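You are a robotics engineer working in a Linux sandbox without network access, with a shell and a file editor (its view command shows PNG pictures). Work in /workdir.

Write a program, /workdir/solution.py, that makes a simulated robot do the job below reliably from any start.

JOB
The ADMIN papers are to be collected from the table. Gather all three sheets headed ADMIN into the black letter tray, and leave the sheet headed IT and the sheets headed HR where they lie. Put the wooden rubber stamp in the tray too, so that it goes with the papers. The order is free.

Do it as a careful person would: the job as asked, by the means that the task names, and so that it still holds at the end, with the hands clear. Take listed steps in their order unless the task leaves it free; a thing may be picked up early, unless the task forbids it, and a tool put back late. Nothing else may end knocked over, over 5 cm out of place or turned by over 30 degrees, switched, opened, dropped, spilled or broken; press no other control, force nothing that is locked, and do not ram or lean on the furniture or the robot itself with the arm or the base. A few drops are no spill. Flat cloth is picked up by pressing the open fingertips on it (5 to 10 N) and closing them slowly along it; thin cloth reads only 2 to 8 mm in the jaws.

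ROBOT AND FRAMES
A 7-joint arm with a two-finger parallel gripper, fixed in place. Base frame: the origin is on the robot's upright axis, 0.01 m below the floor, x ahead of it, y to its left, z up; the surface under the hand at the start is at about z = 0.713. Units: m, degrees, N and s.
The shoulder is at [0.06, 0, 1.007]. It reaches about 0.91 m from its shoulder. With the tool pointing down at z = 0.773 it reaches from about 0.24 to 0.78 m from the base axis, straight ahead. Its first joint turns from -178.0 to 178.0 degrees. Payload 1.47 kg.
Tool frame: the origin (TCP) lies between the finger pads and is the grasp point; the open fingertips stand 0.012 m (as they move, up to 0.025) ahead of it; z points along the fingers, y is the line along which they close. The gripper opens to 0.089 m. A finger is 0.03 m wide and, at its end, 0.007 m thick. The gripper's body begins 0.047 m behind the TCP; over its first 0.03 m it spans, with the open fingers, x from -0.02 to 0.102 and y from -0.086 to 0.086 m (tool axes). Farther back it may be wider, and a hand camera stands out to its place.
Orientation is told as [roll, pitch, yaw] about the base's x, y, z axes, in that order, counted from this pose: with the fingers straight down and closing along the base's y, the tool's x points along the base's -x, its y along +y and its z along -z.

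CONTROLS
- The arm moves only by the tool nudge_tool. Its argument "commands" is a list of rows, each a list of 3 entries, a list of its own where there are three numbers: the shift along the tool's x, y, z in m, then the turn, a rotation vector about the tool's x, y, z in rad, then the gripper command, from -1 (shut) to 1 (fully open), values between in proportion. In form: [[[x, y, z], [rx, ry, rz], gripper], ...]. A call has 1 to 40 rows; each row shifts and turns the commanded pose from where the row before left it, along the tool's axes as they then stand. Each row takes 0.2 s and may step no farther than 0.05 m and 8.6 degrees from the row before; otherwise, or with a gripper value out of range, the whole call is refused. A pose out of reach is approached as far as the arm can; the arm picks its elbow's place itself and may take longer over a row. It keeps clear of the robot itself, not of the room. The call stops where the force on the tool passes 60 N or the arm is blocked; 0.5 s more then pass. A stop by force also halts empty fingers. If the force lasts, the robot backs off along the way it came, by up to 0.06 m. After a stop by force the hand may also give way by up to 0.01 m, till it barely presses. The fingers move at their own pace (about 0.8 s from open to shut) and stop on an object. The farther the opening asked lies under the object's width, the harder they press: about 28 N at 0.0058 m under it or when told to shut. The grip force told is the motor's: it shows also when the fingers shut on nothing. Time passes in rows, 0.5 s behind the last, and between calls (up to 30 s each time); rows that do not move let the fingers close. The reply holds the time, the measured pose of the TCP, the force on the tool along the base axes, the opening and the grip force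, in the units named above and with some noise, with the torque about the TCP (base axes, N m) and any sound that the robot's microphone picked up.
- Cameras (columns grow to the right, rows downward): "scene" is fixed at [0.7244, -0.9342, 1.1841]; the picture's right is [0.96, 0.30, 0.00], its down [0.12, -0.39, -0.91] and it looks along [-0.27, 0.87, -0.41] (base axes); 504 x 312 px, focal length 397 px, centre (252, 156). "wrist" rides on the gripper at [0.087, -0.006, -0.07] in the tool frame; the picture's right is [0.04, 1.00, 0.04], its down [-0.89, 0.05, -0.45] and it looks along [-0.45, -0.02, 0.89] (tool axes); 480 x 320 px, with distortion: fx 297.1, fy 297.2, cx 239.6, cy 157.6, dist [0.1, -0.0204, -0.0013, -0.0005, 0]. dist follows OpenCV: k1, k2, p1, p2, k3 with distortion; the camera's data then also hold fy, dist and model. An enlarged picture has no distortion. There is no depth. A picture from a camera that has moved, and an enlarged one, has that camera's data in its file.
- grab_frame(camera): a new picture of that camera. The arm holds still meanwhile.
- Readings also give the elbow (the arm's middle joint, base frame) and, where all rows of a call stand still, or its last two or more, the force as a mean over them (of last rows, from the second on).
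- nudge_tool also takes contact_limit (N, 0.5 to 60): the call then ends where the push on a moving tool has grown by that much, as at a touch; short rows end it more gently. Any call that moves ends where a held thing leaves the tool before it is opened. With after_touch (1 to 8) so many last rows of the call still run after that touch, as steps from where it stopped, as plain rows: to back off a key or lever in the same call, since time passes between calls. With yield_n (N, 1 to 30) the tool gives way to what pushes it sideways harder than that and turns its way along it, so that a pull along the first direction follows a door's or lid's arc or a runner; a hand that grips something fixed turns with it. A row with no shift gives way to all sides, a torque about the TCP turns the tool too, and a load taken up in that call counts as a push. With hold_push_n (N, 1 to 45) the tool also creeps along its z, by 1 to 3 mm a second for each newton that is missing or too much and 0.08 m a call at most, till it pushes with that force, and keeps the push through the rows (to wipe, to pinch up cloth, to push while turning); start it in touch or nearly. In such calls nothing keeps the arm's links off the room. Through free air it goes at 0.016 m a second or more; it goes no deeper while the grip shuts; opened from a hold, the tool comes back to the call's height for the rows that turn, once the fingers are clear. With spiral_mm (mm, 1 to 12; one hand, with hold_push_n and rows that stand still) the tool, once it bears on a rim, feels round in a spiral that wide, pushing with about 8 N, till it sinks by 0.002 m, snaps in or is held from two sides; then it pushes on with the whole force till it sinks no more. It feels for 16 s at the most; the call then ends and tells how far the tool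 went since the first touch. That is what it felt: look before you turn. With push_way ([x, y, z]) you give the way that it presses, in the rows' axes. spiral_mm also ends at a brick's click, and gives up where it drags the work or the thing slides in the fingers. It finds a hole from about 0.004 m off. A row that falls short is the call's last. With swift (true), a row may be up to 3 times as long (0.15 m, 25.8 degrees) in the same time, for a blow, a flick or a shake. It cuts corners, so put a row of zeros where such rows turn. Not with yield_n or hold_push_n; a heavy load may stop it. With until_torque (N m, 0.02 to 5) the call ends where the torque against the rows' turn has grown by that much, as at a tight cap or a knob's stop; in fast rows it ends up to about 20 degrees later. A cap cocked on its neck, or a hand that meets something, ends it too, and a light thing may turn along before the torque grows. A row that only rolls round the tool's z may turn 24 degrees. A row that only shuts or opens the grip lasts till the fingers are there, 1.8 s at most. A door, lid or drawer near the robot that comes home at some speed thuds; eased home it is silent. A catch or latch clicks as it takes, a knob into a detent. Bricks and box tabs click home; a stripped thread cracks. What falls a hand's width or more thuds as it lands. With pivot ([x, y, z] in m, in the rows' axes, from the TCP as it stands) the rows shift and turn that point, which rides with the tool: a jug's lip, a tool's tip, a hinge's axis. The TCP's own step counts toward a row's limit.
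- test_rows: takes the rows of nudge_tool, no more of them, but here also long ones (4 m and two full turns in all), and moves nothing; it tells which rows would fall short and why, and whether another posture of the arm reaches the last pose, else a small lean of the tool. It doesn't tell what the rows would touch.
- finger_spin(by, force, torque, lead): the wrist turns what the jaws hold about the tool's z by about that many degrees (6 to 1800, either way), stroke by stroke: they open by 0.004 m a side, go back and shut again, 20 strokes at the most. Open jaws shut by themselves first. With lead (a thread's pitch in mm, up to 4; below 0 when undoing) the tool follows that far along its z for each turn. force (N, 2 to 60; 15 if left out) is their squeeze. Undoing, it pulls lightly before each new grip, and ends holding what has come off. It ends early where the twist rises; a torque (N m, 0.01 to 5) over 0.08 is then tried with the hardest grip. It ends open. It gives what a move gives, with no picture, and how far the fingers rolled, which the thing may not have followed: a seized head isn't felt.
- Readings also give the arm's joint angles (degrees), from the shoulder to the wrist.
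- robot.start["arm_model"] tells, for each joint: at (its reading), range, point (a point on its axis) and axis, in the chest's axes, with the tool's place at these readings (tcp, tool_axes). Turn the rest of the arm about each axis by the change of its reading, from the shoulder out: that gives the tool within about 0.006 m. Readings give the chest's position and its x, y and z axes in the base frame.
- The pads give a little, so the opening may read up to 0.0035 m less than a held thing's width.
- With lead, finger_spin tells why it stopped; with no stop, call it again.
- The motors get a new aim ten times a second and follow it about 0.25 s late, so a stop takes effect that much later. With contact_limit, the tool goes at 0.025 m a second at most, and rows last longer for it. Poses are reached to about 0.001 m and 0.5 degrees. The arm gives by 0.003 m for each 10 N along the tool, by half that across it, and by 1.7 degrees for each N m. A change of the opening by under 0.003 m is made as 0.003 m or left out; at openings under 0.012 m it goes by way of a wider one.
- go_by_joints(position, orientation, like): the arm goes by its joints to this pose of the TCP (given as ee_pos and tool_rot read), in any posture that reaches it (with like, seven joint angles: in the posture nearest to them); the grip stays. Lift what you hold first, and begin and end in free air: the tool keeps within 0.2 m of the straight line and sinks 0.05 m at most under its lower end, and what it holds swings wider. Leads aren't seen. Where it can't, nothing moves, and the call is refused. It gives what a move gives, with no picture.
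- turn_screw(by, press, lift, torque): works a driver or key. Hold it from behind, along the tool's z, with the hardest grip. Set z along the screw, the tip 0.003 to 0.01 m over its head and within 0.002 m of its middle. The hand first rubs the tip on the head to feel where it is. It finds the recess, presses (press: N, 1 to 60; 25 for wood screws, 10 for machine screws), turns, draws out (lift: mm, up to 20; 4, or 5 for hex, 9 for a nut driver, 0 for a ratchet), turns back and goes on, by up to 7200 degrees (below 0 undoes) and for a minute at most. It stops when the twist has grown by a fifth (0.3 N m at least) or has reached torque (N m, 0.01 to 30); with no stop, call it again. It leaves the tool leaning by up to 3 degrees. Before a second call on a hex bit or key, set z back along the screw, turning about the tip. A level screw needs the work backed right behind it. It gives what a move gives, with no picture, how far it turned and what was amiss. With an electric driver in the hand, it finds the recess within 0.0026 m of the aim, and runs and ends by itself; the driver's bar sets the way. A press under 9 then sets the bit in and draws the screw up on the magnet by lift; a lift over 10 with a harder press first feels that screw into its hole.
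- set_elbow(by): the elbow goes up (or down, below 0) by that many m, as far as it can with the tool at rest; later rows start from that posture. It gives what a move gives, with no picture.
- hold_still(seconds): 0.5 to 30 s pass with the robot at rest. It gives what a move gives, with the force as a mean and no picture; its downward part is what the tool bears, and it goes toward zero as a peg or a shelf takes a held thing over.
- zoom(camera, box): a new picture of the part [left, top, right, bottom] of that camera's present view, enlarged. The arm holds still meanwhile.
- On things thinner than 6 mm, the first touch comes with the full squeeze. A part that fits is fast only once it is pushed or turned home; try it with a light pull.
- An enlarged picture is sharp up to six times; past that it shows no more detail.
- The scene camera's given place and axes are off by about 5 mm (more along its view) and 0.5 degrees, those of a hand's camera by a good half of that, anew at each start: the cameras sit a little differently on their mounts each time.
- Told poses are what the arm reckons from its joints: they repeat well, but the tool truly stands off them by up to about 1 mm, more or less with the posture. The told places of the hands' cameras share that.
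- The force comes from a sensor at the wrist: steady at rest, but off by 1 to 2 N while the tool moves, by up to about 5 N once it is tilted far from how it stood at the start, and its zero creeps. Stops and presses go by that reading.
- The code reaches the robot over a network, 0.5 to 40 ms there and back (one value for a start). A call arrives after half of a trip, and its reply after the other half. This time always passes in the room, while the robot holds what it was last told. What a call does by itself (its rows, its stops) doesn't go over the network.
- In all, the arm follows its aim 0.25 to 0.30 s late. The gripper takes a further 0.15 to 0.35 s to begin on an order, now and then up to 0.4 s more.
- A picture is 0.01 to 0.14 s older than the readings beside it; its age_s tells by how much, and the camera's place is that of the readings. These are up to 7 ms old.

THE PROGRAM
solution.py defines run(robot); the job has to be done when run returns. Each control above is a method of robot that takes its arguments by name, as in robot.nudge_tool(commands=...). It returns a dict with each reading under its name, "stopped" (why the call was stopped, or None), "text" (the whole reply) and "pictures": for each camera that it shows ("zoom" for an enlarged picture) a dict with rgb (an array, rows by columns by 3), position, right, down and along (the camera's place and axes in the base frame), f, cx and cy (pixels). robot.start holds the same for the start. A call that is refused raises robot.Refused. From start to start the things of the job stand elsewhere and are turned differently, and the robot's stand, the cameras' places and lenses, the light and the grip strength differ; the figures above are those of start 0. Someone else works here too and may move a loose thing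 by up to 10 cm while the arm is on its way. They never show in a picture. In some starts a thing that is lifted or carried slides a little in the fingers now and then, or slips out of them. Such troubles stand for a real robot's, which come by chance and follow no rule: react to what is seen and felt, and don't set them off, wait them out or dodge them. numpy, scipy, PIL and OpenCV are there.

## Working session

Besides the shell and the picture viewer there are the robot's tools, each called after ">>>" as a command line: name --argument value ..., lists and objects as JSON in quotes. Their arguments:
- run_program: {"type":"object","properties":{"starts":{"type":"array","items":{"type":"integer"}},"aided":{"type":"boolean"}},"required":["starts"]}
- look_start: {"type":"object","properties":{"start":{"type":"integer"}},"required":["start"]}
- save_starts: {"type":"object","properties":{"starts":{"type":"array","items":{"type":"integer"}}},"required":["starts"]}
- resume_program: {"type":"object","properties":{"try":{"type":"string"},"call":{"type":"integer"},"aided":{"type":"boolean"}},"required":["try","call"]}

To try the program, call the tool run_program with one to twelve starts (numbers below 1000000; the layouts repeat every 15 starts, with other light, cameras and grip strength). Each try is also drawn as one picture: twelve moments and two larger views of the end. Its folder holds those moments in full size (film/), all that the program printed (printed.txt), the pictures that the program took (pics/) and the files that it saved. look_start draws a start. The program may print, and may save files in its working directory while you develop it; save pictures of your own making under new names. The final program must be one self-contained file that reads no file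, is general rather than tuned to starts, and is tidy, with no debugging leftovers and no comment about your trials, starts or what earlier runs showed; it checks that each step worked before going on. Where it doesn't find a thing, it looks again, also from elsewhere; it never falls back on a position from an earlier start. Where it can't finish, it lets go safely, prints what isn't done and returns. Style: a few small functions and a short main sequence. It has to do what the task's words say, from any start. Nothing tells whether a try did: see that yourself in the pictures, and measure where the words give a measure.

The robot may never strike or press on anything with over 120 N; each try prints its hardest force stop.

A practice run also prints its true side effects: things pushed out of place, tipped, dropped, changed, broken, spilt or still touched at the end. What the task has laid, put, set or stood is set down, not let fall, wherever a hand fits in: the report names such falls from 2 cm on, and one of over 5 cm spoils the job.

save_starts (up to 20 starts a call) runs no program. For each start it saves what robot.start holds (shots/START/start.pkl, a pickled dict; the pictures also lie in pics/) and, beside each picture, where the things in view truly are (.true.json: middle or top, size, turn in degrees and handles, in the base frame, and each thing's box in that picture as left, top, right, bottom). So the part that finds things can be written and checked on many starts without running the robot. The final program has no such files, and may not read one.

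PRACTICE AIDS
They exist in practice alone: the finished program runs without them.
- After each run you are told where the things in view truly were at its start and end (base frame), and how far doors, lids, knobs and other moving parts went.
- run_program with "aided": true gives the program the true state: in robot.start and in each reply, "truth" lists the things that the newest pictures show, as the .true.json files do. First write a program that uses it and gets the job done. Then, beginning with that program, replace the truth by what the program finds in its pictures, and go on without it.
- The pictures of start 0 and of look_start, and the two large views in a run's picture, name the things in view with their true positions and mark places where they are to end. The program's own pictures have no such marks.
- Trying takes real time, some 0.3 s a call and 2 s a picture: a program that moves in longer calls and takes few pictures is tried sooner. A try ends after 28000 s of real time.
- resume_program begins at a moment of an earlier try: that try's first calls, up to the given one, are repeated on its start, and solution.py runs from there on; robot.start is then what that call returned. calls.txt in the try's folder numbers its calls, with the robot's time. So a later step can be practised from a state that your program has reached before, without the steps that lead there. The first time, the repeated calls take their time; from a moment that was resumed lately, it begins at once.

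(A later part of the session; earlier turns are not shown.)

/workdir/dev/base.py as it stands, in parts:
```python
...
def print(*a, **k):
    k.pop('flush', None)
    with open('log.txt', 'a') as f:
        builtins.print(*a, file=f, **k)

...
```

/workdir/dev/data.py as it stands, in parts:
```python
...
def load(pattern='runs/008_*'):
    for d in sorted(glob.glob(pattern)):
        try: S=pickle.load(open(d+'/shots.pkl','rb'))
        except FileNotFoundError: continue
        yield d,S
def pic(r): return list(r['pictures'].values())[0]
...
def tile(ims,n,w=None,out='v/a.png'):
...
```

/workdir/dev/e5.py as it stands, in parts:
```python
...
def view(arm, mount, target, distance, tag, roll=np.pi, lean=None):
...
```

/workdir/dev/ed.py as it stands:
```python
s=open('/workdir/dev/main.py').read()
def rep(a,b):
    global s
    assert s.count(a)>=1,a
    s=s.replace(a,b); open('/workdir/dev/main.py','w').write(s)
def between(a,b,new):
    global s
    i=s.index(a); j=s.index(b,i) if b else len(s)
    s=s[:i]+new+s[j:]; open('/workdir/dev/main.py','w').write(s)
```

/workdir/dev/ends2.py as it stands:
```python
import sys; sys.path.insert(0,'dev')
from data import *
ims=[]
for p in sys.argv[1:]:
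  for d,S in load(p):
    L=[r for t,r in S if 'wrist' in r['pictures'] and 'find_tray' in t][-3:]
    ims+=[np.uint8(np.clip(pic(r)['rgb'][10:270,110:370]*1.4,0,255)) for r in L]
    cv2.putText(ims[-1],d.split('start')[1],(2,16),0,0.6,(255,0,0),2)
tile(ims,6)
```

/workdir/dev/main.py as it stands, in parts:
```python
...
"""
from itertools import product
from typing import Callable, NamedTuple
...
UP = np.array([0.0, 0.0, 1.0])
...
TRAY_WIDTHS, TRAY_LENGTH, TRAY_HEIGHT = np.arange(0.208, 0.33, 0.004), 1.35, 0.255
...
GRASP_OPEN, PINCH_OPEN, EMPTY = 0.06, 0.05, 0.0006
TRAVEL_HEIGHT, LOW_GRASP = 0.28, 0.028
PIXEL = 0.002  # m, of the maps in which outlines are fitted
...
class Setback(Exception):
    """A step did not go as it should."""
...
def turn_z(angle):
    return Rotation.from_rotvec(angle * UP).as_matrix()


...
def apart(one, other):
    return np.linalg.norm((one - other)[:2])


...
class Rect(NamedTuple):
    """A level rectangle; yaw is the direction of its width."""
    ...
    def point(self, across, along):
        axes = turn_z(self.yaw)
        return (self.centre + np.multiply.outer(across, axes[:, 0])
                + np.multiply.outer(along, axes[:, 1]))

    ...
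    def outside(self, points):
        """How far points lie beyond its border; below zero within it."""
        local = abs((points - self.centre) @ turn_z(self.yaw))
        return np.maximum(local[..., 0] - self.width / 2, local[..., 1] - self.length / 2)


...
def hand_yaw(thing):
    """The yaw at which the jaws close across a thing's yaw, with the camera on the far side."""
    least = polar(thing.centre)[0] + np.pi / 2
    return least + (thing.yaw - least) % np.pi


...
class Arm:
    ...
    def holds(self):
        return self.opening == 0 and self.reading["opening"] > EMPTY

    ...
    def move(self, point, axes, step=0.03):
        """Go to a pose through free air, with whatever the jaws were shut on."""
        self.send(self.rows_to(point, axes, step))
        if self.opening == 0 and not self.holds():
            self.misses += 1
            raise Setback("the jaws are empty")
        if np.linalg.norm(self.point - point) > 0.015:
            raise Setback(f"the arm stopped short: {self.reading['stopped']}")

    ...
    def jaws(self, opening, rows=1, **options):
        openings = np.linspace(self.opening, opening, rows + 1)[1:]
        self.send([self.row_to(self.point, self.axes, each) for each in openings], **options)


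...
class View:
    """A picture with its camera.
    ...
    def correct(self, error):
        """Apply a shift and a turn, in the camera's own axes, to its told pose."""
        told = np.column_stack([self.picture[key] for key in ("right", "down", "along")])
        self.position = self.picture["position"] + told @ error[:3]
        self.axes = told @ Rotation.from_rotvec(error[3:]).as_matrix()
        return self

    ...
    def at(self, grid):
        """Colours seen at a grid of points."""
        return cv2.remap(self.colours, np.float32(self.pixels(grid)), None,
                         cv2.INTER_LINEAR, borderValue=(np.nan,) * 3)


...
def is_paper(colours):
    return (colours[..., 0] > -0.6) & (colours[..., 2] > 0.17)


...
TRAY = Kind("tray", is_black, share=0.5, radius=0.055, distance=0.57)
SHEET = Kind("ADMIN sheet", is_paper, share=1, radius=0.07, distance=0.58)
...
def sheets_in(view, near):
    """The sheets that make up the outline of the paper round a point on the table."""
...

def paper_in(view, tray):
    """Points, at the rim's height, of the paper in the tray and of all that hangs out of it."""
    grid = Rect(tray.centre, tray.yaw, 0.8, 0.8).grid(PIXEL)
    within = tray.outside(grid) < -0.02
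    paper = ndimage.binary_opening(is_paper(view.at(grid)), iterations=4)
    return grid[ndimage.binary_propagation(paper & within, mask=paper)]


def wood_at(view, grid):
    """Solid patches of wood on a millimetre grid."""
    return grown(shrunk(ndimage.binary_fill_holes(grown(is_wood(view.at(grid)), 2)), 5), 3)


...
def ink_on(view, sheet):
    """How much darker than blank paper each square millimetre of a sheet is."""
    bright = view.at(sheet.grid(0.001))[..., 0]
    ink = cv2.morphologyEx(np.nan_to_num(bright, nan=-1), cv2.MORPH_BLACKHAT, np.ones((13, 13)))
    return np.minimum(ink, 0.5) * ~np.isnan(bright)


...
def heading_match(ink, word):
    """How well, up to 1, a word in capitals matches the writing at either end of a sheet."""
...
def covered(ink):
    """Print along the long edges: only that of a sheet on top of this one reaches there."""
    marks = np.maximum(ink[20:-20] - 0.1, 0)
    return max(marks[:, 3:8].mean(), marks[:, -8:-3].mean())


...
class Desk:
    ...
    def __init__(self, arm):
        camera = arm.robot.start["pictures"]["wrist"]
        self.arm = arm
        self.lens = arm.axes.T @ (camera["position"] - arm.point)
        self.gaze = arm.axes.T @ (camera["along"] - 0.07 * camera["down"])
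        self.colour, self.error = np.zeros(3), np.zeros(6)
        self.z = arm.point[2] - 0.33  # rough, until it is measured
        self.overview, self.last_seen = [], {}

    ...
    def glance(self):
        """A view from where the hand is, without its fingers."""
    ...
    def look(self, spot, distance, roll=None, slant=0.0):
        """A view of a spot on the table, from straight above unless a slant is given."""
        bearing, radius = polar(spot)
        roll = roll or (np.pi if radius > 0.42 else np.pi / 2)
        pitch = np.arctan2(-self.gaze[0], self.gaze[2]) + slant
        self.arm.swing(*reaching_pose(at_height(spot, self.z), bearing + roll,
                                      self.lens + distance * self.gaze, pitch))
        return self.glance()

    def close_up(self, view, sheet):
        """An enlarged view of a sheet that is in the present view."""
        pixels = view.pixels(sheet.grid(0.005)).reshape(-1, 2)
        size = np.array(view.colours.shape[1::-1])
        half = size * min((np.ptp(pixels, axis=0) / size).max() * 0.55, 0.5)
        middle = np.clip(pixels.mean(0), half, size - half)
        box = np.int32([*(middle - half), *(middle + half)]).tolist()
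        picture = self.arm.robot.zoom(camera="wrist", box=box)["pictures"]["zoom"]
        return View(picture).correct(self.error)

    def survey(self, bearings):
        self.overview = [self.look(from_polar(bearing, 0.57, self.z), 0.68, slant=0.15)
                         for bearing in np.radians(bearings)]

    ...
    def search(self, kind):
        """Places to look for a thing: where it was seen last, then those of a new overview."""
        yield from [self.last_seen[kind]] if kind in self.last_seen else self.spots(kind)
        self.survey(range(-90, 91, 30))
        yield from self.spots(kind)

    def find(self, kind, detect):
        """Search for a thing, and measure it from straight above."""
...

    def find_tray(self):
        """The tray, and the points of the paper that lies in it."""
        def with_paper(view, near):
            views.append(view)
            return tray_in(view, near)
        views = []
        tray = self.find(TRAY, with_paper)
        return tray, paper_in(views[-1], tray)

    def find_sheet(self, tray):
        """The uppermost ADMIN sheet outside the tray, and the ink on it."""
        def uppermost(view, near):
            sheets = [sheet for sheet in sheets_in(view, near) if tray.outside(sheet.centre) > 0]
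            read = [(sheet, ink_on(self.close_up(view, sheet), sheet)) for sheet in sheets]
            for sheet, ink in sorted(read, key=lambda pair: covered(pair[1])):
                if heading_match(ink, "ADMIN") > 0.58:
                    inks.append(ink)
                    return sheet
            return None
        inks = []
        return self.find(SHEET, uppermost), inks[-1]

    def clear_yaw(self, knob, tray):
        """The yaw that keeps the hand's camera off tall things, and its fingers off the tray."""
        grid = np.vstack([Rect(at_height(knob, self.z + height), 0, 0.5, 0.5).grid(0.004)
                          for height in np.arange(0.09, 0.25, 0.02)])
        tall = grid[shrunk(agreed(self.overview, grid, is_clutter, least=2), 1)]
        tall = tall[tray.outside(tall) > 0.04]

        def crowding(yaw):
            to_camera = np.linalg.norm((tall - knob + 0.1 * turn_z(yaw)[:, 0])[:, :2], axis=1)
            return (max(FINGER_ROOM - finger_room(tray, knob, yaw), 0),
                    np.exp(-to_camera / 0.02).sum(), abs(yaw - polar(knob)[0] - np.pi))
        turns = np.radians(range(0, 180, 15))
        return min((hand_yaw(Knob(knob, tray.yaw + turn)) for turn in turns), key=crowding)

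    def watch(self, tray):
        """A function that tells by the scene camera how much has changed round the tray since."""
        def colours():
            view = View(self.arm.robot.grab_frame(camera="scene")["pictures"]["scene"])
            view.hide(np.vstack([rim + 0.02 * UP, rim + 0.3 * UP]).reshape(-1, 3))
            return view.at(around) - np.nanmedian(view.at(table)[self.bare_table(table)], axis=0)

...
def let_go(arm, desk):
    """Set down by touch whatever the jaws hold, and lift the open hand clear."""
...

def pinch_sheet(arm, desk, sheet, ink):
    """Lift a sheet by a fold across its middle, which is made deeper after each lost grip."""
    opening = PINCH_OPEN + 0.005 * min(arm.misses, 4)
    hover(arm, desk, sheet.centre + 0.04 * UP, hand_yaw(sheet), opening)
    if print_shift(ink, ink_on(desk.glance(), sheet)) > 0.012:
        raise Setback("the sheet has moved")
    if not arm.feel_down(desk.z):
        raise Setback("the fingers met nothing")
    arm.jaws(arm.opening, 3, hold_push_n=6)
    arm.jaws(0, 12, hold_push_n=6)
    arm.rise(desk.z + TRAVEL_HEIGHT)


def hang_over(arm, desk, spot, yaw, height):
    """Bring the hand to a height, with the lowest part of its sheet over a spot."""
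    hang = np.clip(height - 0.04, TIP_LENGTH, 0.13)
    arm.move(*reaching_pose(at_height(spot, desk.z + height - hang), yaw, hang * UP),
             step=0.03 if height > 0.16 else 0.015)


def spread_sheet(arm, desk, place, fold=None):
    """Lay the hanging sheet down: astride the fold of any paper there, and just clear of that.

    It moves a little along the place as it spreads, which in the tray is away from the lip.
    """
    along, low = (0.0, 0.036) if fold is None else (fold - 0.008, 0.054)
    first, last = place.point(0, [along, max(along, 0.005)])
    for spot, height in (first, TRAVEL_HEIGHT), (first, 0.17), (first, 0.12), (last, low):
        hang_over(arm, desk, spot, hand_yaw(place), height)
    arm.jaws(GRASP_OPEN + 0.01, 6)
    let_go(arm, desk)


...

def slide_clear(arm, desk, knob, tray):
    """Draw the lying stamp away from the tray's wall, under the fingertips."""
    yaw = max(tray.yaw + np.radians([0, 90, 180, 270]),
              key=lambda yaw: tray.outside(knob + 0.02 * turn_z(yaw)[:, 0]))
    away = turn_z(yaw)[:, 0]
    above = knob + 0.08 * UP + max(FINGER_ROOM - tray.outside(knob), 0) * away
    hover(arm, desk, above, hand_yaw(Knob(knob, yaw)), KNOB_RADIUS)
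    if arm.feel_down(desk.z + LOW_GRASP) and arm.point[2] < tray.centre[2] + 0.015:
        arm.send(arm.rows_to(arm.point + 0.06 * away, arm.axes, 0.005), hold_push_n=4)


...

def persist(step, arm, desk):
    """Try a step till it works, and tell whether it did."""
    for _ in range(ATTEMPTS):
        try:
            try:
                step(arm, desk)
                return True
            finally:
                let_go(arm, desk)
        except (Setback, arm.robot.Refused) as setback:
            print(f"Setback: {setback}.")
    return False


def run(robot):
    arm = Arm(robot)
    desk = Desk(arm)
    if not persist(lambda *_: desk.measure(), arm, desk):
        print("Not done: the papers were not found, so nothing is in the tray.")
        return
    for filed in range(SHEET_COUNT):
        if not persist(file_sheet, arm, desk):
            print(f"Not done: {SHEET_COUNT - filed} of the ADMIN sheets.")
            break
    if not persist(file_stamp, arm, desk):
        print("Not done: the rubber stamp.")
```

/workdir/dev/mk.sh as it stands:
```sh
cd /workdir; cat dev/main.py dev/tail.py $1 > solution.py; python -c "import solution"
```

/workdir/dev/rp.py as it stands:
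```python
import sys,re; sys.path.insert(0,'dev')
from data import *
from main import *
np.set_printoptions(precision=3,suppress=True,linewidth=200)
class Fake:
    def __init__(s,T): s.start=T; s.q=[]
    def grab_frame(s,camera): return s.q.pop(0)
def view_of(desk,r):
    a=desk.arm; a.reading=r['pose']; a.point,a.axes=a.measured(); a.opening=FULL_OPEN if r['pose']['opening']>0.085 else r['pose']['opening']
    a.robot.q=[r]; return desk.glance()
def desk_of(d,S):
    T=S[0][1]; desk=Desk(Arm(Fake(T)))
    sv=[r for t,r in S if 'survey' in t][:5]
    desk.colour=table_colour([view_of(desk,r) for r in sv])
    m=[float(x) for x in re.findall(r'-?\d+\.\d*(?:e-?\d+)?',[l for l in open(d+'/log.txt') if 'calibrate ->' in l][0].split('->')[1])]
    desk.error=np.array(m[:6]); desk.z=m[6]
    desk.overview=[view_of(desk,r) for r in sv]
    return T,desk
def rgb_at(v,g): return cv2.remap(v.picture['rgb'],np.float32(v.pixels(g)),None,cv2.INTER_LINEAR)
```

```bash
cd /workdir && grep -E "TRUE (rubber|tray)|SETBACK|slide_clear|stamp_in|file_stamp/(feel|jaws)" runs/020_start110/log.txt | cut -c9-150
```

```text
        TRUE tray [0.608, -0.42, 0.714] yaw 85.0 tilt None [0.241, 0.331]
        TRUE rubber stamp [0.426, -0.287, 0.724] yaw -44.0 tilt 89 [0.058, 0.03, 0.073]
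     stamp_in -> Knob(centre=([ 0.4394, -0.2746,  0.7274]), yaw=(-2.3252944570630554))
#23 _run/file_stamp/slide_clear/hover/swing n=0 t=181.4 p=[0.4312, -0.2745, 1.0212] r=[-0.1, 0.0, 174.6] F=[0.6, 0.2, 0.0] o=0.089 J=[-34, -3,
#24 _run/file_stamp/slide_clear/hover/move n=8 t=183.5 p=[0.4317, -0.2743, 0.8076] r=[-0.1, 0.1, 174.5] F=[0.6, -0.2, 0.2] o=0.016 J=[-33, 13,
#25 _run/file_stamp/slide_clear/feel_down n=23 t=187.5 p=[0.4311, -0.2734, 0.7622] r=[-0.1, 0.1, 174.5] F=[0.5, 0.2, 0.8] o=0.016 J=[-34, 19, 
#26 _run/file_stamp/slide_clear n=13 t=190.7 p=[0.3722, -0.268, 0.7608] r=[0.0, 0.3, 174.4] F=[1.4, -0.1, 4.1] o=0.016 J=[-36, 13, -4, 142, 2,
SETBACK the stamp lay against the tray
        TRUE rubber stamp [0.367, -0.284, 0.724] yaw -43.0 tilt 89 [0.058, 0.03, 0.073]
     stamp_in -> Knob(centre=([ 0.3834, -0.2706,  0.7274]), yaw=(-2.33004487688247))
     stamp_in -> Knob(centre=([ 0.3824, -0.2696,  0.7274]), yaw=(-2.347565250761757))
#39 _run/file_stamp/feel_down n=20 t=213.2 p=[0.3826, -0.2697, 0.7394] r=[0.0, -0.1, -134.7] F=[0.7, -0.2, -0.1] o=0.0602 J=[-37, 18, -3, 139,
#40 _run/file_stamp/jaws n=1 t=215.1 p=[0.3828, -0.2699, 0.7395] r=[0.0, 0.0, -134.7] F=[0.73, -0.04, 0.18] o=0.0294 J=[-37, 18, -3, 139, 2, 2
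        TRUE rubber stamp [0.536, -0.428, 0.85] yaw -44.0 tilt 83 [0.058, 0.03, 0.073]
        TRUE rubber stamp [0.536, -0.429, 0.728] yaw -44.0 tilt 89 [0.058, 0.03, 0.073]
     stamp_in -> Knob(centre=([ 0.5512, -0.4149,  0.7274]), yaw=(-2.3822946638397213))
```

```bash
cd /workdir && cp dev/main.py dev/main_020.py && cat > /tmp/e.py <<'EOF'
import sys; sys.path.insert(0,'dev')
from ed import *
rep('''        if self.opening == 0 and not self.holds():
            self.misses += 1
            raise Setback("the jaws are empty")''','''        slipped = "left the tool" in str(self.reading["stopped"])
        if self.opening == 0 and (slipped or not self.holds()):
            self.misses += 1
            raise Setback("the grip is lost")''')
between('def paper_in','def wood_at','''def paper_in(view, tray):
    """Points of the paper that lies in the tray, with all of it that sticks out, or None."""
    pile = tray.centre - (TRAY_HEIGHT * tray.width - 0.015) * UP
    grid = Rect(pile, 0, 0.8, 0.8).grid(PIXEL)
    paper = ndimage.binary_opening(is_paper(view.at(grid)), iterations=4)
    paper = ndimage.binary_propagation(paper & (tray.outside(grid) < -0.02), mask=paper)
    return grid[paper] if paper.sum() * PIXEL ** 2 > 0.4 * tray.width * tray.length else None


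''')
rep('''        self.overview, self.last_seen = [], {}''','''        self.view, self.overview, self.last_seen = None, [], {}''')
rep('''        return self.glance()

    def close_up(self, view, sheet):
        """An enlarged view of a sheet that is in the present view."""
        pixels = view.pixels(sheet.grid(0.005)).reshape(-1, 2)
        size = np.array(view.colours.shape[1::-1])
''','''        self.view = self.glance()
        return self.view

    def read(self, sheet):
        """The ink on a sheet of the present view, from an enlarged picture."""
        pixels = self.view.pixels(sheet.grid(0.005)).reshape(-1, 2)
        size = np.array(self.view.colours.shape[1::-1])
''')
rep('''        return View(picture).correct(self.error)
''','''        return ink_on(View(picture).correct(self.error), sheet)
''')
rep('''        self.survey(range(-90, 91, 30))
''','''        self.survey(range(next(self.first_bearings), 91, 30))
''')
rep('''        self.view, self.overview, self.last_seen = None, [], {}
''','''        self.view, self.overview, self.last_seen = None, [], {}
        self.first_bearings = cycle([-90, -100, -110])
''')
rep('from itertools import product','from itertools import cycle, product')
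between('    def find_tray(self)','    def clear_yaw','''    def find_sheet(self, tray):
        """The uppermost ADMIN sheet outside the tray."""
        def uppermost(view, near):
            inks = [(self.read(sheet), sheet) for sheet in sheets_in(view, near)
                    if tray.outside(sheet.centre) > 0]
            inks.sort(key=lambda pair: covered(pair[0]))
            return next((sheet for ink, sheet in inks if heading_match(ink, "ADMIN") > 0.58), None)
        return self.find(SHEET, uppermost)

''')
rep('''def pinch_sheet(arm, desk, sheet, ink):''','''def pinch_sheet(arm, desk, sheet):''')
rep('''    opening = PINCH_OPEN + 0.005''','''    ink = desk.read(sheet)
    opening = PINCH_OPEN + 0.005''')
between('def spread_sheet','def slide_clear','''def spread_sheet(arm, desk, place, pile=None):
    """Lay the hanging sheet down; on a pile, astride the pile's fold and just clear of it.

    The sheet moves a little along the place as it spreads: in the tray, away from the lip.
    """
    along, low = 0.0, 0.036
    if pile is not None:
        along, low = (pile.mean(0) - place.centre) @ turn_z(place.yaw)[:, 1] - 0.008, 0.054
    first, last = place.point(0, [along, max(along, 0.005)])
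    for spot, height in (first, TRAVEL_HEIGHT), (first, 0.17), (first, 0.12), (last, low):
        hang_over(arm, desk, spot, hand_yaw(place), height)
    arm.jaws(GRASP_OPEN + 0.01, 6)
    let_go(arm, desk)


def check_filed(desk, sheet):
    left = sheets_in(desk.look(sheet.centre, SHEET.distance), sheet.centre)
    if any(apart(other.centre, sheet.centre) < 0.015 for other in left):
        raise Setback("the sheet still lies on the table")
    tray = desk.find(TRAY, tray_in)
    if paper_in(desk.view, tray) is None:
        raise Setback("the sheet is not in the tray")


def file_sheet(arm, desk):
    """Move the uppermost ADMIN sheet into the tray."""
    tray = desk.find(TRAY, tray_in)
    pile, tray_change = paper_in(desk.view, tray), desk.watch(tray)
    sheet = desk.find_sheet(tray)
    pinch_sheet(arm, desk, sheet)
    hang_over(arm, desk, tray.centre, hand_yaw(tray), TRAVEL_HEIGHT)
    if tray_change() > 0.008:
        spread_sheet(arm, desk, sheet)
        raise Setback("the tray has moved")
    spread_sheet(arm, desk, tray, pile)
    check_filed(desk, sheet)


''')
rep('''def persist(step''','''def check_pile(arm, desk):
    tray = desk.find(TRAY, tray_in)
    pile = paper_in(desk.view, tray)
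    if pile is None or tray.outside(pile).max() > 0.015:
        raise Setback("the paper does not lie within the tray")


def persist(step''')
rep('''        print("Not done: the rubber stamp.")
''','''        print("Not done: the rubber stamp.")
    if not persist(check_pile, arm, desk):
        print("Not done: the sheets do not lie wholly within the tray.")
''')
EOF
python /tmp/e.py; sh dev/mk.sh; sed -i "s/'find_tray' in t/('find_tray' in t or 'check_filed\/find' in t)/" dev/ends2.py; awk 'length>100' dev/main.py; python -m pyflakes dev/main.py 2>&1 | head; python - <<'EOF'
import re,glob,numpy as np
n=bad=0
for f in glob.glob('runs/01[2347]_*/log.txt'):
    last=None
    for l in open(f):
        if 'pinch_sheet/feel_down' in l: p=np.array(eval(re.search(r'p=(\[[^]]*\])',l)[1]))[:2]
        if 'file_sheet/jaws' in l or 'spread_sheet/jaws' in l: last=p
        if 'sheets_in ->' in l and last is not None:
            c=[np.array(m.split()[:2],float) for m in re.findall(r'R\(\[([^]]*)\]',l)]
            n+=1; d=min([np.linalg.norm(x-last) for x in c]+[1])
            if d<0.05: bad+=1; print(f,d)
            last=None
print(n,bad)
EOF
```

```text
python3.13: No module named pyflakes
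runs/014_start1005/log.txt 0.0006999999999999992
runs/017_start1012/log.txt 0.0007810249675906576
runs/012_start107/log.txt 0.00360555127546395
runs/014_start1012/log.txt 0.0022847319317591814
77 4
```

>>> run_program --starts '[2004,2005,2006,2007,2008,2009,2010,2011,2012,2014,2017,2018]'

```text
start 2004: the program ran to its end; ended at 227 s after 130 calls; force stops 0; side effects: none; picture: runs/021_start2004/film.png
truly, at the start (base frame, m): document middle [0.334, 0.375, 0.774], its own corners [[0.427, 0.213, 0.774], [0.518, 0.409, 0.775], [0.241, 0.537, 0.777], [0.151, 0.341, 0.775]], 100% lying open; tray top [0.681, 0.112, 0.778], turned 53.0 degrees; document middle [0.387, 0.454, 0.775], its own corners [[0.481, 0.293, 0.776], [0.571, 0.489, 0.775], [0.294, 0.616, 0.775], [0.204, 0.42, 0.775]], 100% lying open; document middle [0.439, 0.532, 0.774], its own corners [[0.522, 0.365, 0.774], [0.624, 0.554, 0.78], [0.356, 0.7, 0.777], [0.254, 0.51, 0.774]], 100% lying open; rubber stamp middle [0.507, -0.104, 0.814], turned 139.0 degrees
truly, at the end (base frame, m): document middle [0.681, 0.114, 0.78], its own corners [[0.73, -0.062, 0.779], [0.862, 0.108, 0.782], [0.631, 0.289, 0.784], [0.499, 0.119, 0.78]], 100% lying open; tray top [0.681, 0.112, 0.778], turned 53.0 degrees; document middle [0.681, 0.115, 0.779], its own corners [[0.732, -0.061, 0.779], [0.864, 0.11, 0.778], [0.629, 0.291, 0.778], [0.498, 0.12, 0.778]], 100% lying open; document middle [0.68, 0.114, 0.781], its own corners [[0.726, -0.062, 0.779], [0.861, 0.106, 0.785], [0.633, 0.289, 0.784], [0.5, 0.119, 0.78]], 100% lying open; rubber stamp middle [0.633, 0.149, 0.819], turned 167.0 degrees
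truly, parts that move: punch lever turns from 0 (shut) to 30 (open) degrees: -0 at the start, -0 to -0 on the way, -0 at the end; clear key slides from 0 (shut) to 2 (open) mm: -0 at the start, -0 to -0 on the way, -0 at the end; one key slides from 0 (shut) to 2 (open) mm: -0 at the start, -0 to -0 on the way, -0 at the end; four key slides from 0 (shut) to 2 (open) mm: -0 at the start, -0 to -0 on the way, -0 at the end; seven key slides from 0 (shut) to 2 (open) mm: -0 at the start, -0 to -0 on the way, -0 at the end; zero key slides from 0 (shut) to 2 (open) mm: -0 at the start, -0 to -0 on the way, -0 at the end; two key slides from 0 (shut) to 2 (open) mm: -0 at the start, -0 to -0 on the way, -0 at the end; five key slides from 0 (shut) to 2 (open) mm: -0 at the start, -0 to -0 on the way, -0 at the end

start 2005: the program ran to its end; ended at 228 s after 131 calls; force stops 0; side effects: none; picture: runs/021_start2005/film.png
truly, at the start (base frame, m): document middle [0.367, -0.297, 0.813], its own corners [[0.208, -0.411, 0.813], [0.422, -0.485, 0.813], [0.526, -0.183, 0.815], [0.312, -0.109, 0.813]], 100% lying open; tray top [0.205, -0.737, 0.817], turned 131.0 degrees; document middle [0.456, -0.344, 0.814], its own corners [[0.297, -0.459, 0.814], [0.511, -0.531, 0.813], [0.614, -0.229, 0.813], [0.4, -0.156, 0.813]], 100% lying open; document middle [0.542, -0.389, 0.813], its own corners [[0.377, -0.493, 0.813], [0.585, -0.58, 0.819], [0.708, -0.286, 0.816], [0.5, -0.198, 0.813]], 100% lying open; rubber stamp middle [0.08, -0.508, 0.854], turned 69.0 degrees
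truly, at the end (base frame, m): document middle [0.196, -0.74, 0.826], its own corners [[0.006, -0.726, 0.818], [0.125, -0.917, 0.83], [0.387, -0.753, 0.828], [0.265, -0.564, 0.819]], 100% lying open; tray top [0.205, -0.737, 0.817], turned 131.0 degrees; document middle [0.196, -0.738, 0.822], its own corners [[0.009, -0.728, 0.817], [0.13, -0.918, 0.83], [0.388, -0.736, 0.82], [0.247, -0.559, 0.817]], 99% lying open; document middle [0.194, -0.745, 0.83], its own corners [[0.009, -0.751, 0.817], [0.148, -0.928, 0.837], [0.381, -0.737, 0.824], [0.235, -0.564, 0.819]], 98% lying open; rubber stamp middle [0.253, -0.698, 0.863], turned 89.0 degrees
truly, parts that move: punch lever turns from 0 (shut) to 30 (open) degrees: -0 at the start, -0 to -0 on the way, -0 at the end; black clip jaw turns from 0 (shut) to 30 (open) degrees: -0 at the start, -0 to -0 on the way, -0 at the end; silver clip jaw turns from 0 (shut) to 30 (open) degrees: -0 at the start, -0 to -0 on the way, -0 at the end

start 2006: the program ran to its end; ended at 220 s after 130 calls; force stops 0; side effects: none; picture: runs/021_start2006/film.png
truly, at the start (base frame, m): document middle [0.509, -0.014, 0.687], its own corners [[0.45, -0.172, 0.687], [0.639, -0.122, 0.687], [0.567, 0.144, 0.689], [0.379, 0.093, 0.688]], 100% lying open; tray top [0.529, -0.362, 0.69], turned 150.0 degrees; document middle [0.594, -0.005, 0.688], its own corners [[0.537, -0.164, 0.688], [0.725, -0.112, 0.687], [0.652, 0.153, 0.687], [0.464, 0.102, 0.688]], 100% lying open; document middle [0.679, 0.004, 0.687], its own corners [[0.61, -0.15, 0.687], [0.801, -0.111, 0.692], [0.747, 0.158, 0.69], [0.556, 0.12, 0.687]], 100% lying open; rubber stamp middle [0.326, -0.372, 0.723], turned -68.0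 degrees
truly, at the end (base frame, m): document middle [0.524, -0.36, 0.693], its own corners [[0.372, -0.421, 0.691], [0.538, -0.523, 0.694], [0.676, -0.3, 0.696], [0.511, -0.197, 0.692]], 100% lying open; tray top [0.529, -0.362, 0.69], turned 150.0 degrees; document middle [0.528, -0.365, 0.692], its own corners [[0.376, -0.429, 0.69], [0.545, -0.527, 0.69], [0.679, -0.301, 0.69], [0.511, -0.202, 0.69]], 100% lying open; document middle [0.524, -0.365, 0.696], its own corners [[0.373, -0.421, 0.691], [0.538, -0.524, 0.697], [0.674, -0.306, 0.696], [0.507, -0.206, 0.692]], 98% lying open; rubber stamp middle [0.559, -0.311, 0.727], turned -45.0 degrees
truly, parts that move: punch lever turns from 0 (shut) to 30 (open) degrees: -0 at the start, -0 to -0 on the way, -0 at the end; black clip jaw turns from 0 (shut) to 30 (open) degrees: -0 at the start, -0 to -0 on the way, -0 at the end

start 2007: the program ran to its end; ended at 227 s after 130 calls; force stops 0; side effects: none; picture: runs/021_start2007/film.png
truly, at the start (base frame, m): document middle [0.482, 0.072, 0.717], its own corners [[0.452, -0.1, 0.716], [0.635, -0.014, 0.717], [0.513, 0.244, 0.719], [0.33, 0.158, 0.717]], 100% lying open; tray top [0.657, -0.34, 0.72], turned -77.0 degrees; document middle [0.568, 0.097, 0.717], its own corners [[0.539, -0.076, 0.718], [0.721, 0.012, 0.717], [0.597, 0.269, 0.717], [0.415, 0.182, 0.717]], 100% lying open; document middle [0.652, 0.122, 0.717], its own corners [[0.611, -0.048, 0.716], [0.798, 0.026, 0.722], [0.694, 0.292, 0.719], [0.506, 0.218, 0.716]], 100% lying open; rubber stamp middle [0.506, -0.131, 0.754], turned 175.0 degrees
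truly, at the end (base frame, m): document middle [0.663, -0.338, 0.725], its own corners [[0.508, -0.27, 0.721], [0.555, -0.466, 0.724], [0.819, -0.405, 0.727], [0.772, -0.209, 0.722]], 100% lying open; tray top [0.657, -0.34, 0.72], turned -77.0 degrees; document middle [0.664, -0.339, 0.723], its own corners [[0.509, -0.267, 0.721], [0.55, -0.465, 0.72], [0.819, -0.411, 0.722], [0.777, -0.213, 0.72]], 100% lying open; document middle [0.664, -0.338, 0.726], its own corners [[0.511, -0.266, 0.721], [0.553, -0.463, 0.727], [0.817, -0.41, 0.728], [0.776, -0.213, 0.722]], 99% lying open; rubber stamp middle [0.599, -0.354, 0.759], turned 157.0 degrees
truly, parts that move: punch lever turns from 0 (shut) to 30 (open) degrees: -0 at the start, -0 to -0 on the way, -0 at the end; clear key slides from 0 (shut) to 2 (open) mm: -0 at the start, -0 to -0 on the way, -0 at the end; one key slides from 0 (shut) to 2 (open) mm: -0 at the start, -0 to -0 on the way, -0 at the end; four key slides from 0 (shut) to 2 (open) mm: -0 at the start, -0 to -0 on the way, -0 at the end; punch pins slides from 0 (shut) to 8 (open) mm: -0 at the start, -0 to -0 on the way, -0 at the end; zero key slides from 0 (shut) to 2 (open) mm: -0 at the start, -0 to -0 on the way, -0 at the end; silver clip jaw turns from 0 (shut) to 30 (open) degrees: -0 at the start, -0 to -0 on the way, -0 at the end; seven key slides from 0 (shut) to 2 (open) mm: -0 at the start, -0 to -0 on the way, -0 at the end

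start 2008: the program ran to its end; ended at 239 s after 130 calls; force stops 0; side effects: none; picture: runs/021_start2008/film.png
truly, at the start (base frame, m): document middle [0.428, 0.073, 0.801], its own corners [[0.388, -0.117, 0.801], [0.594, -0.028, 0.802], [0.468, 0.264, 0.804], [0.262, 0.174, 0.802]], 100% lying open; tray top [0.571, -0.339, 0.805], turned -150.0 degrees; document middle [0.525, 0.098, 0.802], its own corners [[0.485, -0.093, 0.803], [0.691, -0.003, 0.802], [0.564, 0.288, 0.802], [0.358, 0.199, 0.802]], 100% lying open; document middle [0.619, 0.123, 0.801], its own corners [[0.567, -0.065, 0.801], [0.778, 0.011, 0.807], [0.671, 0.31, 0.804], [0.46, 0.235, 0.801]], 100% lying open; rubber stamp middle [0.319, -0.501, 0.842], turned 77.0 degrees
truly, at the end (base frame, m): document middle [0.54, -0.319, 0.809], its own corners [[0.521, -0.512, 0.806], [0.716, -0.4, 0.807], [0.559, -0.127, 0.812], [0.365, -0.238, 0.807]], 100% lying open; tray top [0.571, -0.339, 0.805], turned -150.0 degrees; document middle [0.557, -0.343, 0.806], its own corners [[0.53, -0.535, 0.806], [0.729, -0.43, 0.805], [0.584, -0.152, 0.806], [0.384, -0.255, 0.805]], 100% lying open; document middle [0.574, -0.352, 0.811], its own corners [[0.538, -0.537, 0.806], [0.74, -0.44, 0.812], [0.609, -0.166, 0.812], [0.408, -0.265, 0.807]], 100% lying open; rubber stamp middle [0.545, -0.287, 0.85], turned 107.0 degrees
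truly, parts that move: punch lever turns from 0 (shut) to 30 (open) degrees: -0 at the start, -0 to -0 on the way, -0 at the end; clear key slides from 0 (shut) to 2 (open) mm: -0 at the start, -0 to -0 on the way, -0 at the end; one key slides from 0 (shut) to 2 (open) mm: -0 at the start, -0 to -0 on the way, -0 at the end; four key slides from 0 (shut) to 2 (open) mm: -0 at the start, -0 to -0 on the way, -0 at the end; zero key slides from 0 (shut) to 2 (open) mm: -0 at the start, -0 to -0 on the way, -0 at the end; black clip jaw turns from 0 (shut) to 30 (open) degrees: -0 at the start, -0 to -0 on the way, -0 at the end

start 2009: the program ran to its end; ended at 243 s after 140 calls; force stops 0; side effects: none; picture: runs/021_start2009/film.png
truly, at the start (base frame, m): document middle [0.463, 0.051, 0.722], its own corners [[0.435, -0.122, 0.722], [0.617, -0.033, 0.722], [0.49, 0.224, 0.724], [0.308, 0.134, 0.722]], 100% lying open; tray top [0.638, -0.325, 0.725], turned 172.0 degrees; document middle [0.548, 0.077, 0.723], its own corners [[0.522, -0.096, 0.723], [0.703, -0.005, 0.722], [0.575, 0.251, 0.722], [0.394, 0.16, 0.722]], 100% lying open; document middle [0.632, 0.104, 0.722], its own corners [[0.594, -0.067, 0.722], [0.78, 0.011, 0.727], [0.67, 0.275, 0.724], [0.484, 0.197, 0.722]], 100% lying open; rubber stamp middle [0.315, -0.341, 0.759], turned 49.0 degrees
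truly, at the end (base frame, m): document middle [0.64, -0.329, 0.729], its own corners [[0.523, -0.453, 0.726], [0.724, -0.473, 0.728], [0.76, -0.213, 0.731], [0.56, -0.18, 0.727]], 99% lying open; tray top [0.638, -0.325, 0.725], turned 172.0 degrees; document middle [0.641, -0.337, 0.726], its own corners [[0.521, -0.46, 0.725], [0.722, -0.488, 0.725], [0.759, -0.211, 0.725], [0.558, -0.186, 0.725]], 100% lying open; document middle [0.637, -0.33, 0.73], its own corners [[0.515, -0.447, 0.726], [0.715, -0.479, 0.731], [0.76, -0.215, 0.731], [0.56, -0.18, 0.727]], 99% lying open; rubber stamp middle [0.647, -0.265, 0.764], turned 78.0 degrees
truly, parts that move: punch lever turns from 0 (shut) to 30 (open) degrees: -0 at the start, -0 to -0 on the way, -0 at the end; black clip jaw turns from 0 (shut) to 30 (open) degrees: -0 at the start, -0 to -0 on the way, -0 at the end; clear key slides from 0 (shut) to 2 (open) mm: -0 at the start, -0 to -0 on the way, -0 at the end; one key slides from 0 (shut) to 2 (open) mm: -0 at the start, -0 to -0 on the way, -0 at the end; four key slides from 0 (shut) to 2 (open) mm: -0 at the start, -0 to -0 on the way, -0 at the end; zero key slides from 0 (shut) to 2 (open) mm: -0 at the start, -0 to -0 on the way, -0 at the end; seven key slides from 0 (shut) to 2 (open) mm: -0 at the start, -0 to -0 on the way, -0 at the end; two key slides from 0 (shut) to 2 (open) mm: -0 at the start, -0 to -0 on the way, -0 at the end

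start 2010: the program ran to its end; ended at 243 s after 132 calls; force stops 0; side effects: none; picture: runs/021_start2010/film.png
truly, at the start (base frame, m): document middle [0.459, 0.059, 0.713], its own corners [[0.419, -0.106, 0.713], [0.602, -0.033, 0.713], [0.498, 0.225, 0.715], [0.316, 0.152, 0.714]], 100% lying open; tray top [0.516, -0.28, 0.716], turned 90.0 degrees; document middle [0.544, 0.078, 0.714], its own corners [[0.505, -0.087, 0.714], [0.687, -0.013, 0.713], [0.582, 0.244, 0.714], [0.4, 0.17, 0.714]], 100% lying open; document middle [0.627, 0.098, 0.713], its own corners [[0.577, -0.065, 0.713], [0.763, -0.004, 0.718], [0.677, 0.26, 0.715], [0.49, 0.199, 0.713]], 100% lying open; rubber stamp middle [0.317, -0.114, 0.749], turned 107.0 degrees
truly, at the end (base frame, m): document middle [0.508, -0.279, 0.72], its own corners [[0.378, -0.178, 0.717], [0.375, -0.375, 0.721], [0.64, -0.379, 0.722], [0.64, -0.182, 0.717]], 100% lying open; tray top [0.516, -0.28, 0.716], turned 90.0 degrees; document middle [0.503, -0.276, 0.718], its own corners [[0.363, -0.185, 0.717], [0.376, -0.382, 0.717], [0.642, -0.366, 0.717], [0.63, -0.17, 0.717]], 100% lying open; document middle [0.512, -0.279, 0.722], its own corners [[0.385, -0.176, 0.717], [0.379, -0.372, 0.723], [0.639, -0.381, 0.723], [0.644, -0.185, 0.718]], 100% lying open; rubber stamp middle [0.455, -0.28, 0.754], turned 93.0 degrees
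truly, parts that move: punch lever turns from 0 (shut) to 30 (open) degrees: -0 at the start, -0 to -0 on the way, -0 at the end; punch pins slides from 0 (shut) to 8 (open) mm: -0 at the start, -0 to -0 on the way, -0 at the end; clear key slides from 0 (shut) to 2 (open) mm: -0 at the start, -0 to -0 on the way, -0 at the end; black clip jaw turns from 0 (shut) to 30 (open) degrees: -0 at the start, -0 to -0 on the way, -0 at the end; one key slides from 0 (shut) to 2 (open) mm: -0 at the start, -0 to -0 on the way, -0 at the end; zero key slides from 0 (shut) to 2 (open) mm: -0 at the start, -0 to -0 on the way, -0 at the end; two key slides from 0 (shut) to 2 (open) mm: -0 at the start, -0 to -0 on the way, -0 at the end

start 2011: the program ran to its end; ended at 239 s after 130 calls; force stops 0; side effects: none; picture: runs/021_start2011/film.png
truly, at the start (base frame, m): document middle [0.447, -0.022, 0.772], its own corners [[0.401, -0.203, 0.772], [0.602, -0.125, 0.772], [0.492, 0.159, 0.775], [0.291, 0.081, 0.773]], 100% lying open; tray top [0.56, -0.484, 0.776], turned -173.0 degrees; document middle [0.54, -0.002, 0.773], its own corners [[0.495, -0.183, 0.773], [0.696, -0.105, 0.772], [0.585, 0.179, 0.773], [0.384, 0.101, 0.773]], 100% lying open; document middle [0.631, 0.018, 0.772], its own corners [[0.574, -0.16, 0.772], [0.78, -0.094, 0.778], [0.688, 0.196, 0.775], [0.483, 0.131, 0.772]], 100% lying open; rubber stamp middle [0.352, -0.31, 0.812], turned 94.0 degrees
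truly, at the end (base frame, m): document middle [0.561, -0.492, 0.779], its own corners [[0.462, -0.644, 0.776], [0.677, -0.634, 0.78], [0.656, -0.336, 0.782], [0.442, -0.357, 0.778]], 100% lying open; tray top [0.56, -0.484, 0.776], turned -173.0 degrees; document middle [0.563, -0.492, 0.777], its own corners [[0.469, -0.648, 0.776], [0.684, -0.63, 0.776], [0.655, -0.332, 0.776], [0.441, -0.358, 0.776]], 100% lying open; document middle [0.559, -0.489, 0.781], its own corners [[0.464, -0.642, 0.777], [0.678, -0.623, 0.782], [0.653, -0.335, 0.786], [0.439, -0.355, 0.778]], 100% lying open; rubber stamp middle [0.551, -0.426, 0.817], turned 98.0 degrees
truly, parts that move: punch lever turns from 0 (shut) to 30 (open) degrees: -0 at the start, -0 to -0 on the way, -0 at the end; black clip jaw turns from 0 (shut) to 30 (open) degrees: -0 at the start, -0 to -0 on the way, -0 at the end; seven key slides from 0 (shut) to 2 (open) mm: -0 at the start, -0 to -0 on the way, -0 at the end; silver clip jaw turns from 0 (shut) to 30 (open) degrees: -0 at the start, -0 to -0 on the way, -0 at the end

start 2012: the program ran to its end; ended at 233 s after 130 calls; force stops 0; side effects: none; picture: runs/021_start2012/film.png
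truly, at the start (base frame, m): document middle [0.489, 0.005, 0.796], its own corners [[0.436, -0.18, 0.796], [0.645, -0.107, 0.796], [0.543, 0.189, 0.798], [0.334, 0.117, 0.797]], 100% lying open; tray top [0.607, -0.41, 0.8], turned -94.0 degrees; document middle [0.586, 0.022, 0.797], its own corners [[0.533, -0.163, 0.797], [0.742, -0.09, 0.796], [0.639, 0.206, 0.797], [0.43, 0.133, 0.797]], 100% lying open; document middle [0.681, 0.039, 0.796], its own corners [[0.615, -0.141, 0.796], [0.829, -0.083, 0.802], [0.746, 0.219, 0.799], [0.533, 0.161, 0.796]], 100% lying open; rubber stamp middle [0.311, -0.528, 0.837], turned -175.0 degrees
truly, at the end (base frame, m): document middle [0.612, -0.411, 0.804], its own corners [[0.471, -0.289, 0.801], [0.456, -0.51, 0.804], [0.751, -0.534, 0.807], [0.77, -0.314, 0.802]], 100% lying open; tray top [0.607, -0.41, 0.8], turned -94.0 degrees; document middle [0.611, -0.413, 0.802], its own corners [[0.472, -0.288, 0.801], [0.451, -0.508, 0.8], [0.751, -0.537, 0.801], [0.77, -0.316, 0.8]], 100% lying open; document middle [0.611, -0.413, 0.806], its own corners [[0.473, -0.289, 0.802], [0.456, -0.509, 0.807], [0.746, -0.538, 0.807], [0.77, -0.318, 0.802]], 99% lying open; rubber stamp middle [0.547, -0.406, 0.842], turned -150.0 degrees
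truly, parts that move: punch lever turns from 0 (shut) to 30 (open) degrees: -0 at the start, -0 to -0 on the way, -0 at the end

start 2014: the program ran to its end; ended at 240 s after 130 calls; force stops 0; side effects: none; picture: runs/021_start2014/film.png
truly, at the start (base frame, m): document middle [0.479, 0.008, 0.779], its own corners [[0.45, -0.181, 0.778], [0.647, -0.082, 0.779], [0.507, 0.196, 0.781], [0.31, 0.098, 0.779]], 100% lying open; tray top [0.721, -0.322, 0.782], turned -85.0 degrees; document middle [0.572, 0.037, 0.779], its own corners [[0.544, -0.152, 0.78], [0.741, -0.052, 0.779], [0.6, 0.226, 0.779], [0.403, 0.126, 0.779]], 100% lying open; document middle [0.663, 0.067, 0.779], its own corners [[0.623, -0.12, 0.778], [0.825, -0.033, 0.784], [0.704, 0.253, 0.781], [0.501, 0.167, 0.779]], 100% lying open; rubber stamp middle [0.471, -0.414, 0.819], turned 141.0 degrees; lid middle [0.325, -0.403, 1.005], turned -2.0 degrees; water bottle middle [0.325, -0.403, 0.893], turned -2.0 degrees; pen pot middle [0.345, -0.578, 0.832], turned 61.0 degrees
truly, at the end (base frame, m): document middle [0.729, -0.316, 0.786], its own corners [[0.575, -0.212, 0.784], [0.586, -0.432, 0.786], [0.882, -0.419, 0.788], [0.872, -0.199, 0.783]], 100% lying open; tray top [0.721, -0.322, 0.782], turned -85.0 degrees; document middle [0.72, -0.317, 0.784], its own corners [[0.552, -0.231, 0.783], [0.587, -0.449, 0.783], [0.886, -0.405, 0.783], [0.855, -0.186, 0.783]], 100% lying open; document middle [0.727, -0.319, 0.788], its own corners [[0.574, -0.217, 0.784], [0.587, -0.437, 0.791], [0.881, -0.421, 0.789], [0.869, -0.201, 0.784]], 100% lying open; rubber stamp middle [0.662, -0.326, 0.824], turned 158.0 degrees; lid middle [0.325, -0.403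, 1.005], turned -2.0 degrees
truly, parts that move: black clip jaw turns from 0 (shut) to 30 (open) degrees: -0 at the start, -0 to -0 on the way, -0 at the end; clear key slides from 0 (shut) to 2 (open) mm: -0 at the start, -0 to -0 on the way, -0 at the end; silver clip jaw turns from 0 (shut) to 30 (open) degrees: -0 at the start, -0 to -0 on the way, -0 at the end; punch lever turns from 0 (shut) to 30 (open) degrees: -0 at the start, -0 to -0 on the way, -0 at the end; one key slides from 0 (shut) to 2 (open) mm: -0 at the start, -0 to -0 on the way, -0 at the end; zero key slides from 0 (shut) to 2 (open) mm: -0 at the start, -0 to -0 on the way, -0 at the end; equals key slides from 0 (shut) to 2 (open) mm: -0 at the start, -0 to -0 on the way, -0 at the end; plus key slides from 0 (shut) to 2 (open) mm: -0 at the start, -0 to -0 on the way, -0 at the end

start 2017: the program ran to its end; ended at 236 s after 130 calls; force stops 0; side effects: none; picture: runs/021_start2017/film.png
truly, at the start (base frame, m): document middle [0.492, 0.099, 0.772], its own corners [[0.461, -0.086, 0.772], [0.656, 0.008, 0.772], [0.522, 0.284, 0.774], [0.328, 0.19, 0.772]], 100% lying open; document middle [0.583, 0.126, 0.773], its own corners [[0.553, -0.058, 0.773], [0.748, 0.037, 0.772], [0.613, 0.311, 0.772], [0.419, 0.216, 0.772]], 100% lying open; document middle [0.673, 0.154, 0.772], its own corners [[0.631, -0.028, 0.772], [0.831, 0.053, 0.777], [0.716, 0.337, 0.774], [0.516, 0.255, 0.772]], 100% lying open; rubber stamp middle [0.4, -0.2, 0.812], turned 149.0 degrees; pen pot middle [0.345, -0.456, 0.819], turned -134.0 degrees
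truly, at the end (base frame, m): document middle [0.74, -0.373, 0.783], its own corners [[0.571, -0.312, 0.777], [0.632, -0.519, 0.788], [0.915, -0.425, 0.784], [0.84, -0.223, 0.777]], 99% lying open; tray top [0.741, -0.372, 0.775], turned 104.0 degrees; document middle [0.725, -0.379, 0.777], its own corners [[0.553, -0.311, 0.777], [0.606, -0.521, 0.776], [0.9, -0.444, 0.776], [0.842, -0.235, 0.776]], 100% lying open; document middle [0.741, -0.374, 0.786], its own corners [[0.573, -0.311, 0.777], [0.632, -0.518, 0.791], [0.914, -0.429, 0.785], [0.842, -0.226, 0.777]], 99% lying open; rubber stamp middle [0.682, -0.39, 0.822], turned 146.0 degrees
truly, parts that move: punch lever turns from 0 (shut) to 30 (open) degrees: -0 at the start, -0 to -0 on the way, -0 at the end; black clip jaw turns from 0 (shut) to 30 (open) degrees: -0 at the start, -0 to -0 on the way, -0 at the end; silver clip jaw turns from 0 (shut) to 30 (open) degrees: -0 at the start, -0 to -0 on the way, -0 at the end; clear key slides from 0 (shut) to 2 (open) mm: -0 at the start, -0 to -0 on the way, -0 at the end; one key slides from 0 (shut) to 2 (open) mm: -0 at the start, -0 to -0 on the way, -0 at the end; zero key slides from 0 (shut) to 2 (open) mm: -0 at the start, -0 to -0 on the way, -0 at the end; punch pins slides from 0 (shut) to 8 (open) mm: -0 at the start, -0 to -0 on the way, -0 at the end; equals key slides from 0 (shut) to 2 (open) mm: -0 at the start, -0 to -0 on the way, -0 at the end

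start 2018: the program ran to its end; ended at 228 s after 130 calls; force stops 0; side effects: none; picture: runs/021_start2018/film.png
truly, at the start (base frame, m): document middle [0.463, 0.016, 0.73], its own corners [[0.433, -0.158, 0.73], [0.617, -0.07, 0.731], [0.492, 0.19, 0.732], [0.308, 0.102, 0.731]], 100% lying open; tray top [0.692, -0.299, 0.734], turned -173.0 degrees; document middle [0.549, 0.042, 0.731], its own corners [[0.52, -0.133, 0.732], [0.703, -0.044, 0.731], [0.578, 0.216, 0.731], [0.395, 0.127, 0.731]], 100% lying open; document middle [0.634, 0.067, 0.73], its own corners [[0.593, -0.104, 0.73], [0.782, -0.028, 0.736], [0.674, 0.239, 0.733], [0.485, 0.163, 0.73]], 100% lying open; rubber stamp middle [0.408, -0.289, 0.768], turned -131.0 degrees
truly, at the end (base frame, m): document middle [0.693, -0.311, 0.738], its own corners [[0.605, -0.457, 0.734], [0.807, -0.437, 0.738], [0.78, -0.166, 0.74], [0.578, -0.187, 0.736]], 98% lying open; tray top [0.692, -0.299, 0.734], turned -173.0 degrees; document middle [0.691, -0.291, 0.735], its own corners [[0.603, -0.443, 0.734], [0.806, -0.423, 0.734], [0.78, -0.141, 0.734], [0.577, -0.159, 0.734]], 100% lying open; document middle [0.692, -0.311, 0.739], its own corners [[0.602, -0.454, 0.734], [0.804, -0.437, 0.741], [0.779, -0.166, 0.74], [0.577, -0.189, 0.736]], 97% lying open; rubber stamp middle [0.685, -0.238, 0.773], turned -111.0 degrees
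truly, parts that move: black clip jaw turns from 0 (shut) to 30 (open) degrees: -0 at the start, -0 to -0 on the way, -0 at the end; clear key slides from 0 (shut) to 2 (open) mm: -0 at the start, -0 to -0 on the way, -0 at the end; one key slides from 0 (shut) to 2 (open) mm: -0 at the start, -0 to -0 on the way, -0 at the end; silver clip jaw turns from 0 (shut) to 30 (open) degrees: -0 at the start, -0 to -0 on the way, -0 at the end; punch lever turns from 0 (shut) to 30 (open) degrees: -0 at the start, -0 to -0 on the way, -0 at the end
```

```bash
cd /workdir && cp dev/main.py dev/main_021.py && cat > dev/t11.py <<'EOF'
from rp import *
import pickle
cases=[]
for pat in ['runs/01[2347]_*','runs/021_*']:
  for d,S in load(pat):
    T,desk=desk_of(d,S); L=open(d+'/log.txt').read().split('\n')
    end=next(i for i,l in enumerate(L) if 'pinch_sheet' in l)
    for i,l in enumerate(L[:end]):
        if 'sheets_in ->' not in l: continue
        R=[Rect(np.array(c.split(),float),np.radians(float(y)),float(w),float(w)*1.414) for c,y,w in re.findall(r'R\(\[([^]]*)\] (\S+) ([\d.]+)\)',l)]
        k=int(L[i-1 if 'shot' in L[i-1] else max(j for j in range(i) if 'shot' in L[j])].split('shot')[-1])
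        pics=[]
        for t,r in S[k+1:]:
            if 'zoom' not in r['pictures'] or 'uppermost' not in t: break
            pics.append(pic(r))
        if len(pics)!=len(R): print('skip',d,len(pics),len(R)); continue
        inks=[ink_on(View(p).correct(desk.error),s) for p,s in zip(pics,R)]
        cases.append((d,R,inks,pics,desk.error))
        top=int(np.argmin([sum(apart(a.centre,b.centre) for b in R) for a in R])); cv=[covered(k) for k in inks]
        if cv[top]>0.5*min(c for j,c in enumerate(cv) if j!=top): print(d,top,np.round(cv,4)*1000)
pickle.dump(cases,open('/tmp/cases.pkl','wb')); print(len(cases))
ims=[]
for d,R,inks,*_ in cases:
    if d in('runs/014_start1005','runs/017_start1012','runs/012_start107'): ims+=[1-2.5*k for k in inks[:3]]
tile(ims,6)
EOF
python dev/t11.py
```

```text
runs/012_start105 2 [ 0.7 16.4  0.8]
runs/012_start125 2 [0.1 6.9 0.3]
runs/012_start125 2 [0.  7.6 0.6]
runs/012_start125 2 [0.1 8.  0.3]
runs/013_start105 2 [ 0.3 17.8  0.3]
runs/013_start3003 2 [ 2.5 21.8  1.6]
runs/014_start1002 2 [ 2.1 33.2  1.8]
runs/014_start1004 2 [ 1.3 26.7  1.2]
runs/014_start1005 2 [ 0.6 25.7  2. ]
runs/014_start1005 2 [ 0.4 19.6  1. ]
runs/014_start1006 2 [18.2  0.   1.8]
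runs/014_start1012 2 [ 0.1 25.8  1.4]
runs/014_start1012 2 [ 0.1 63.4  0.1]
runs/014_start1013 2 [0.2 9.7 0.3]
runs/017_start1002 2 [ 2.  32.5  3.9]
runs/017_start1012 2 [ 0.1 26.5  1.5]
runs/017_start1012 2 [ 0.1 45.3  0.2]
runs/017_start105 2 [ 0.6 17.6  0.3]
runs/017_start3003 2 [ 0.6 22.9  0.6]
runs/021_start2004 2 [26.3  0.   0.1]
runs/021_start2009 2 [ 2.9 33.   2. ]
runs/021_start2018 2 [ 0.3 22.5  1.1]
59
```

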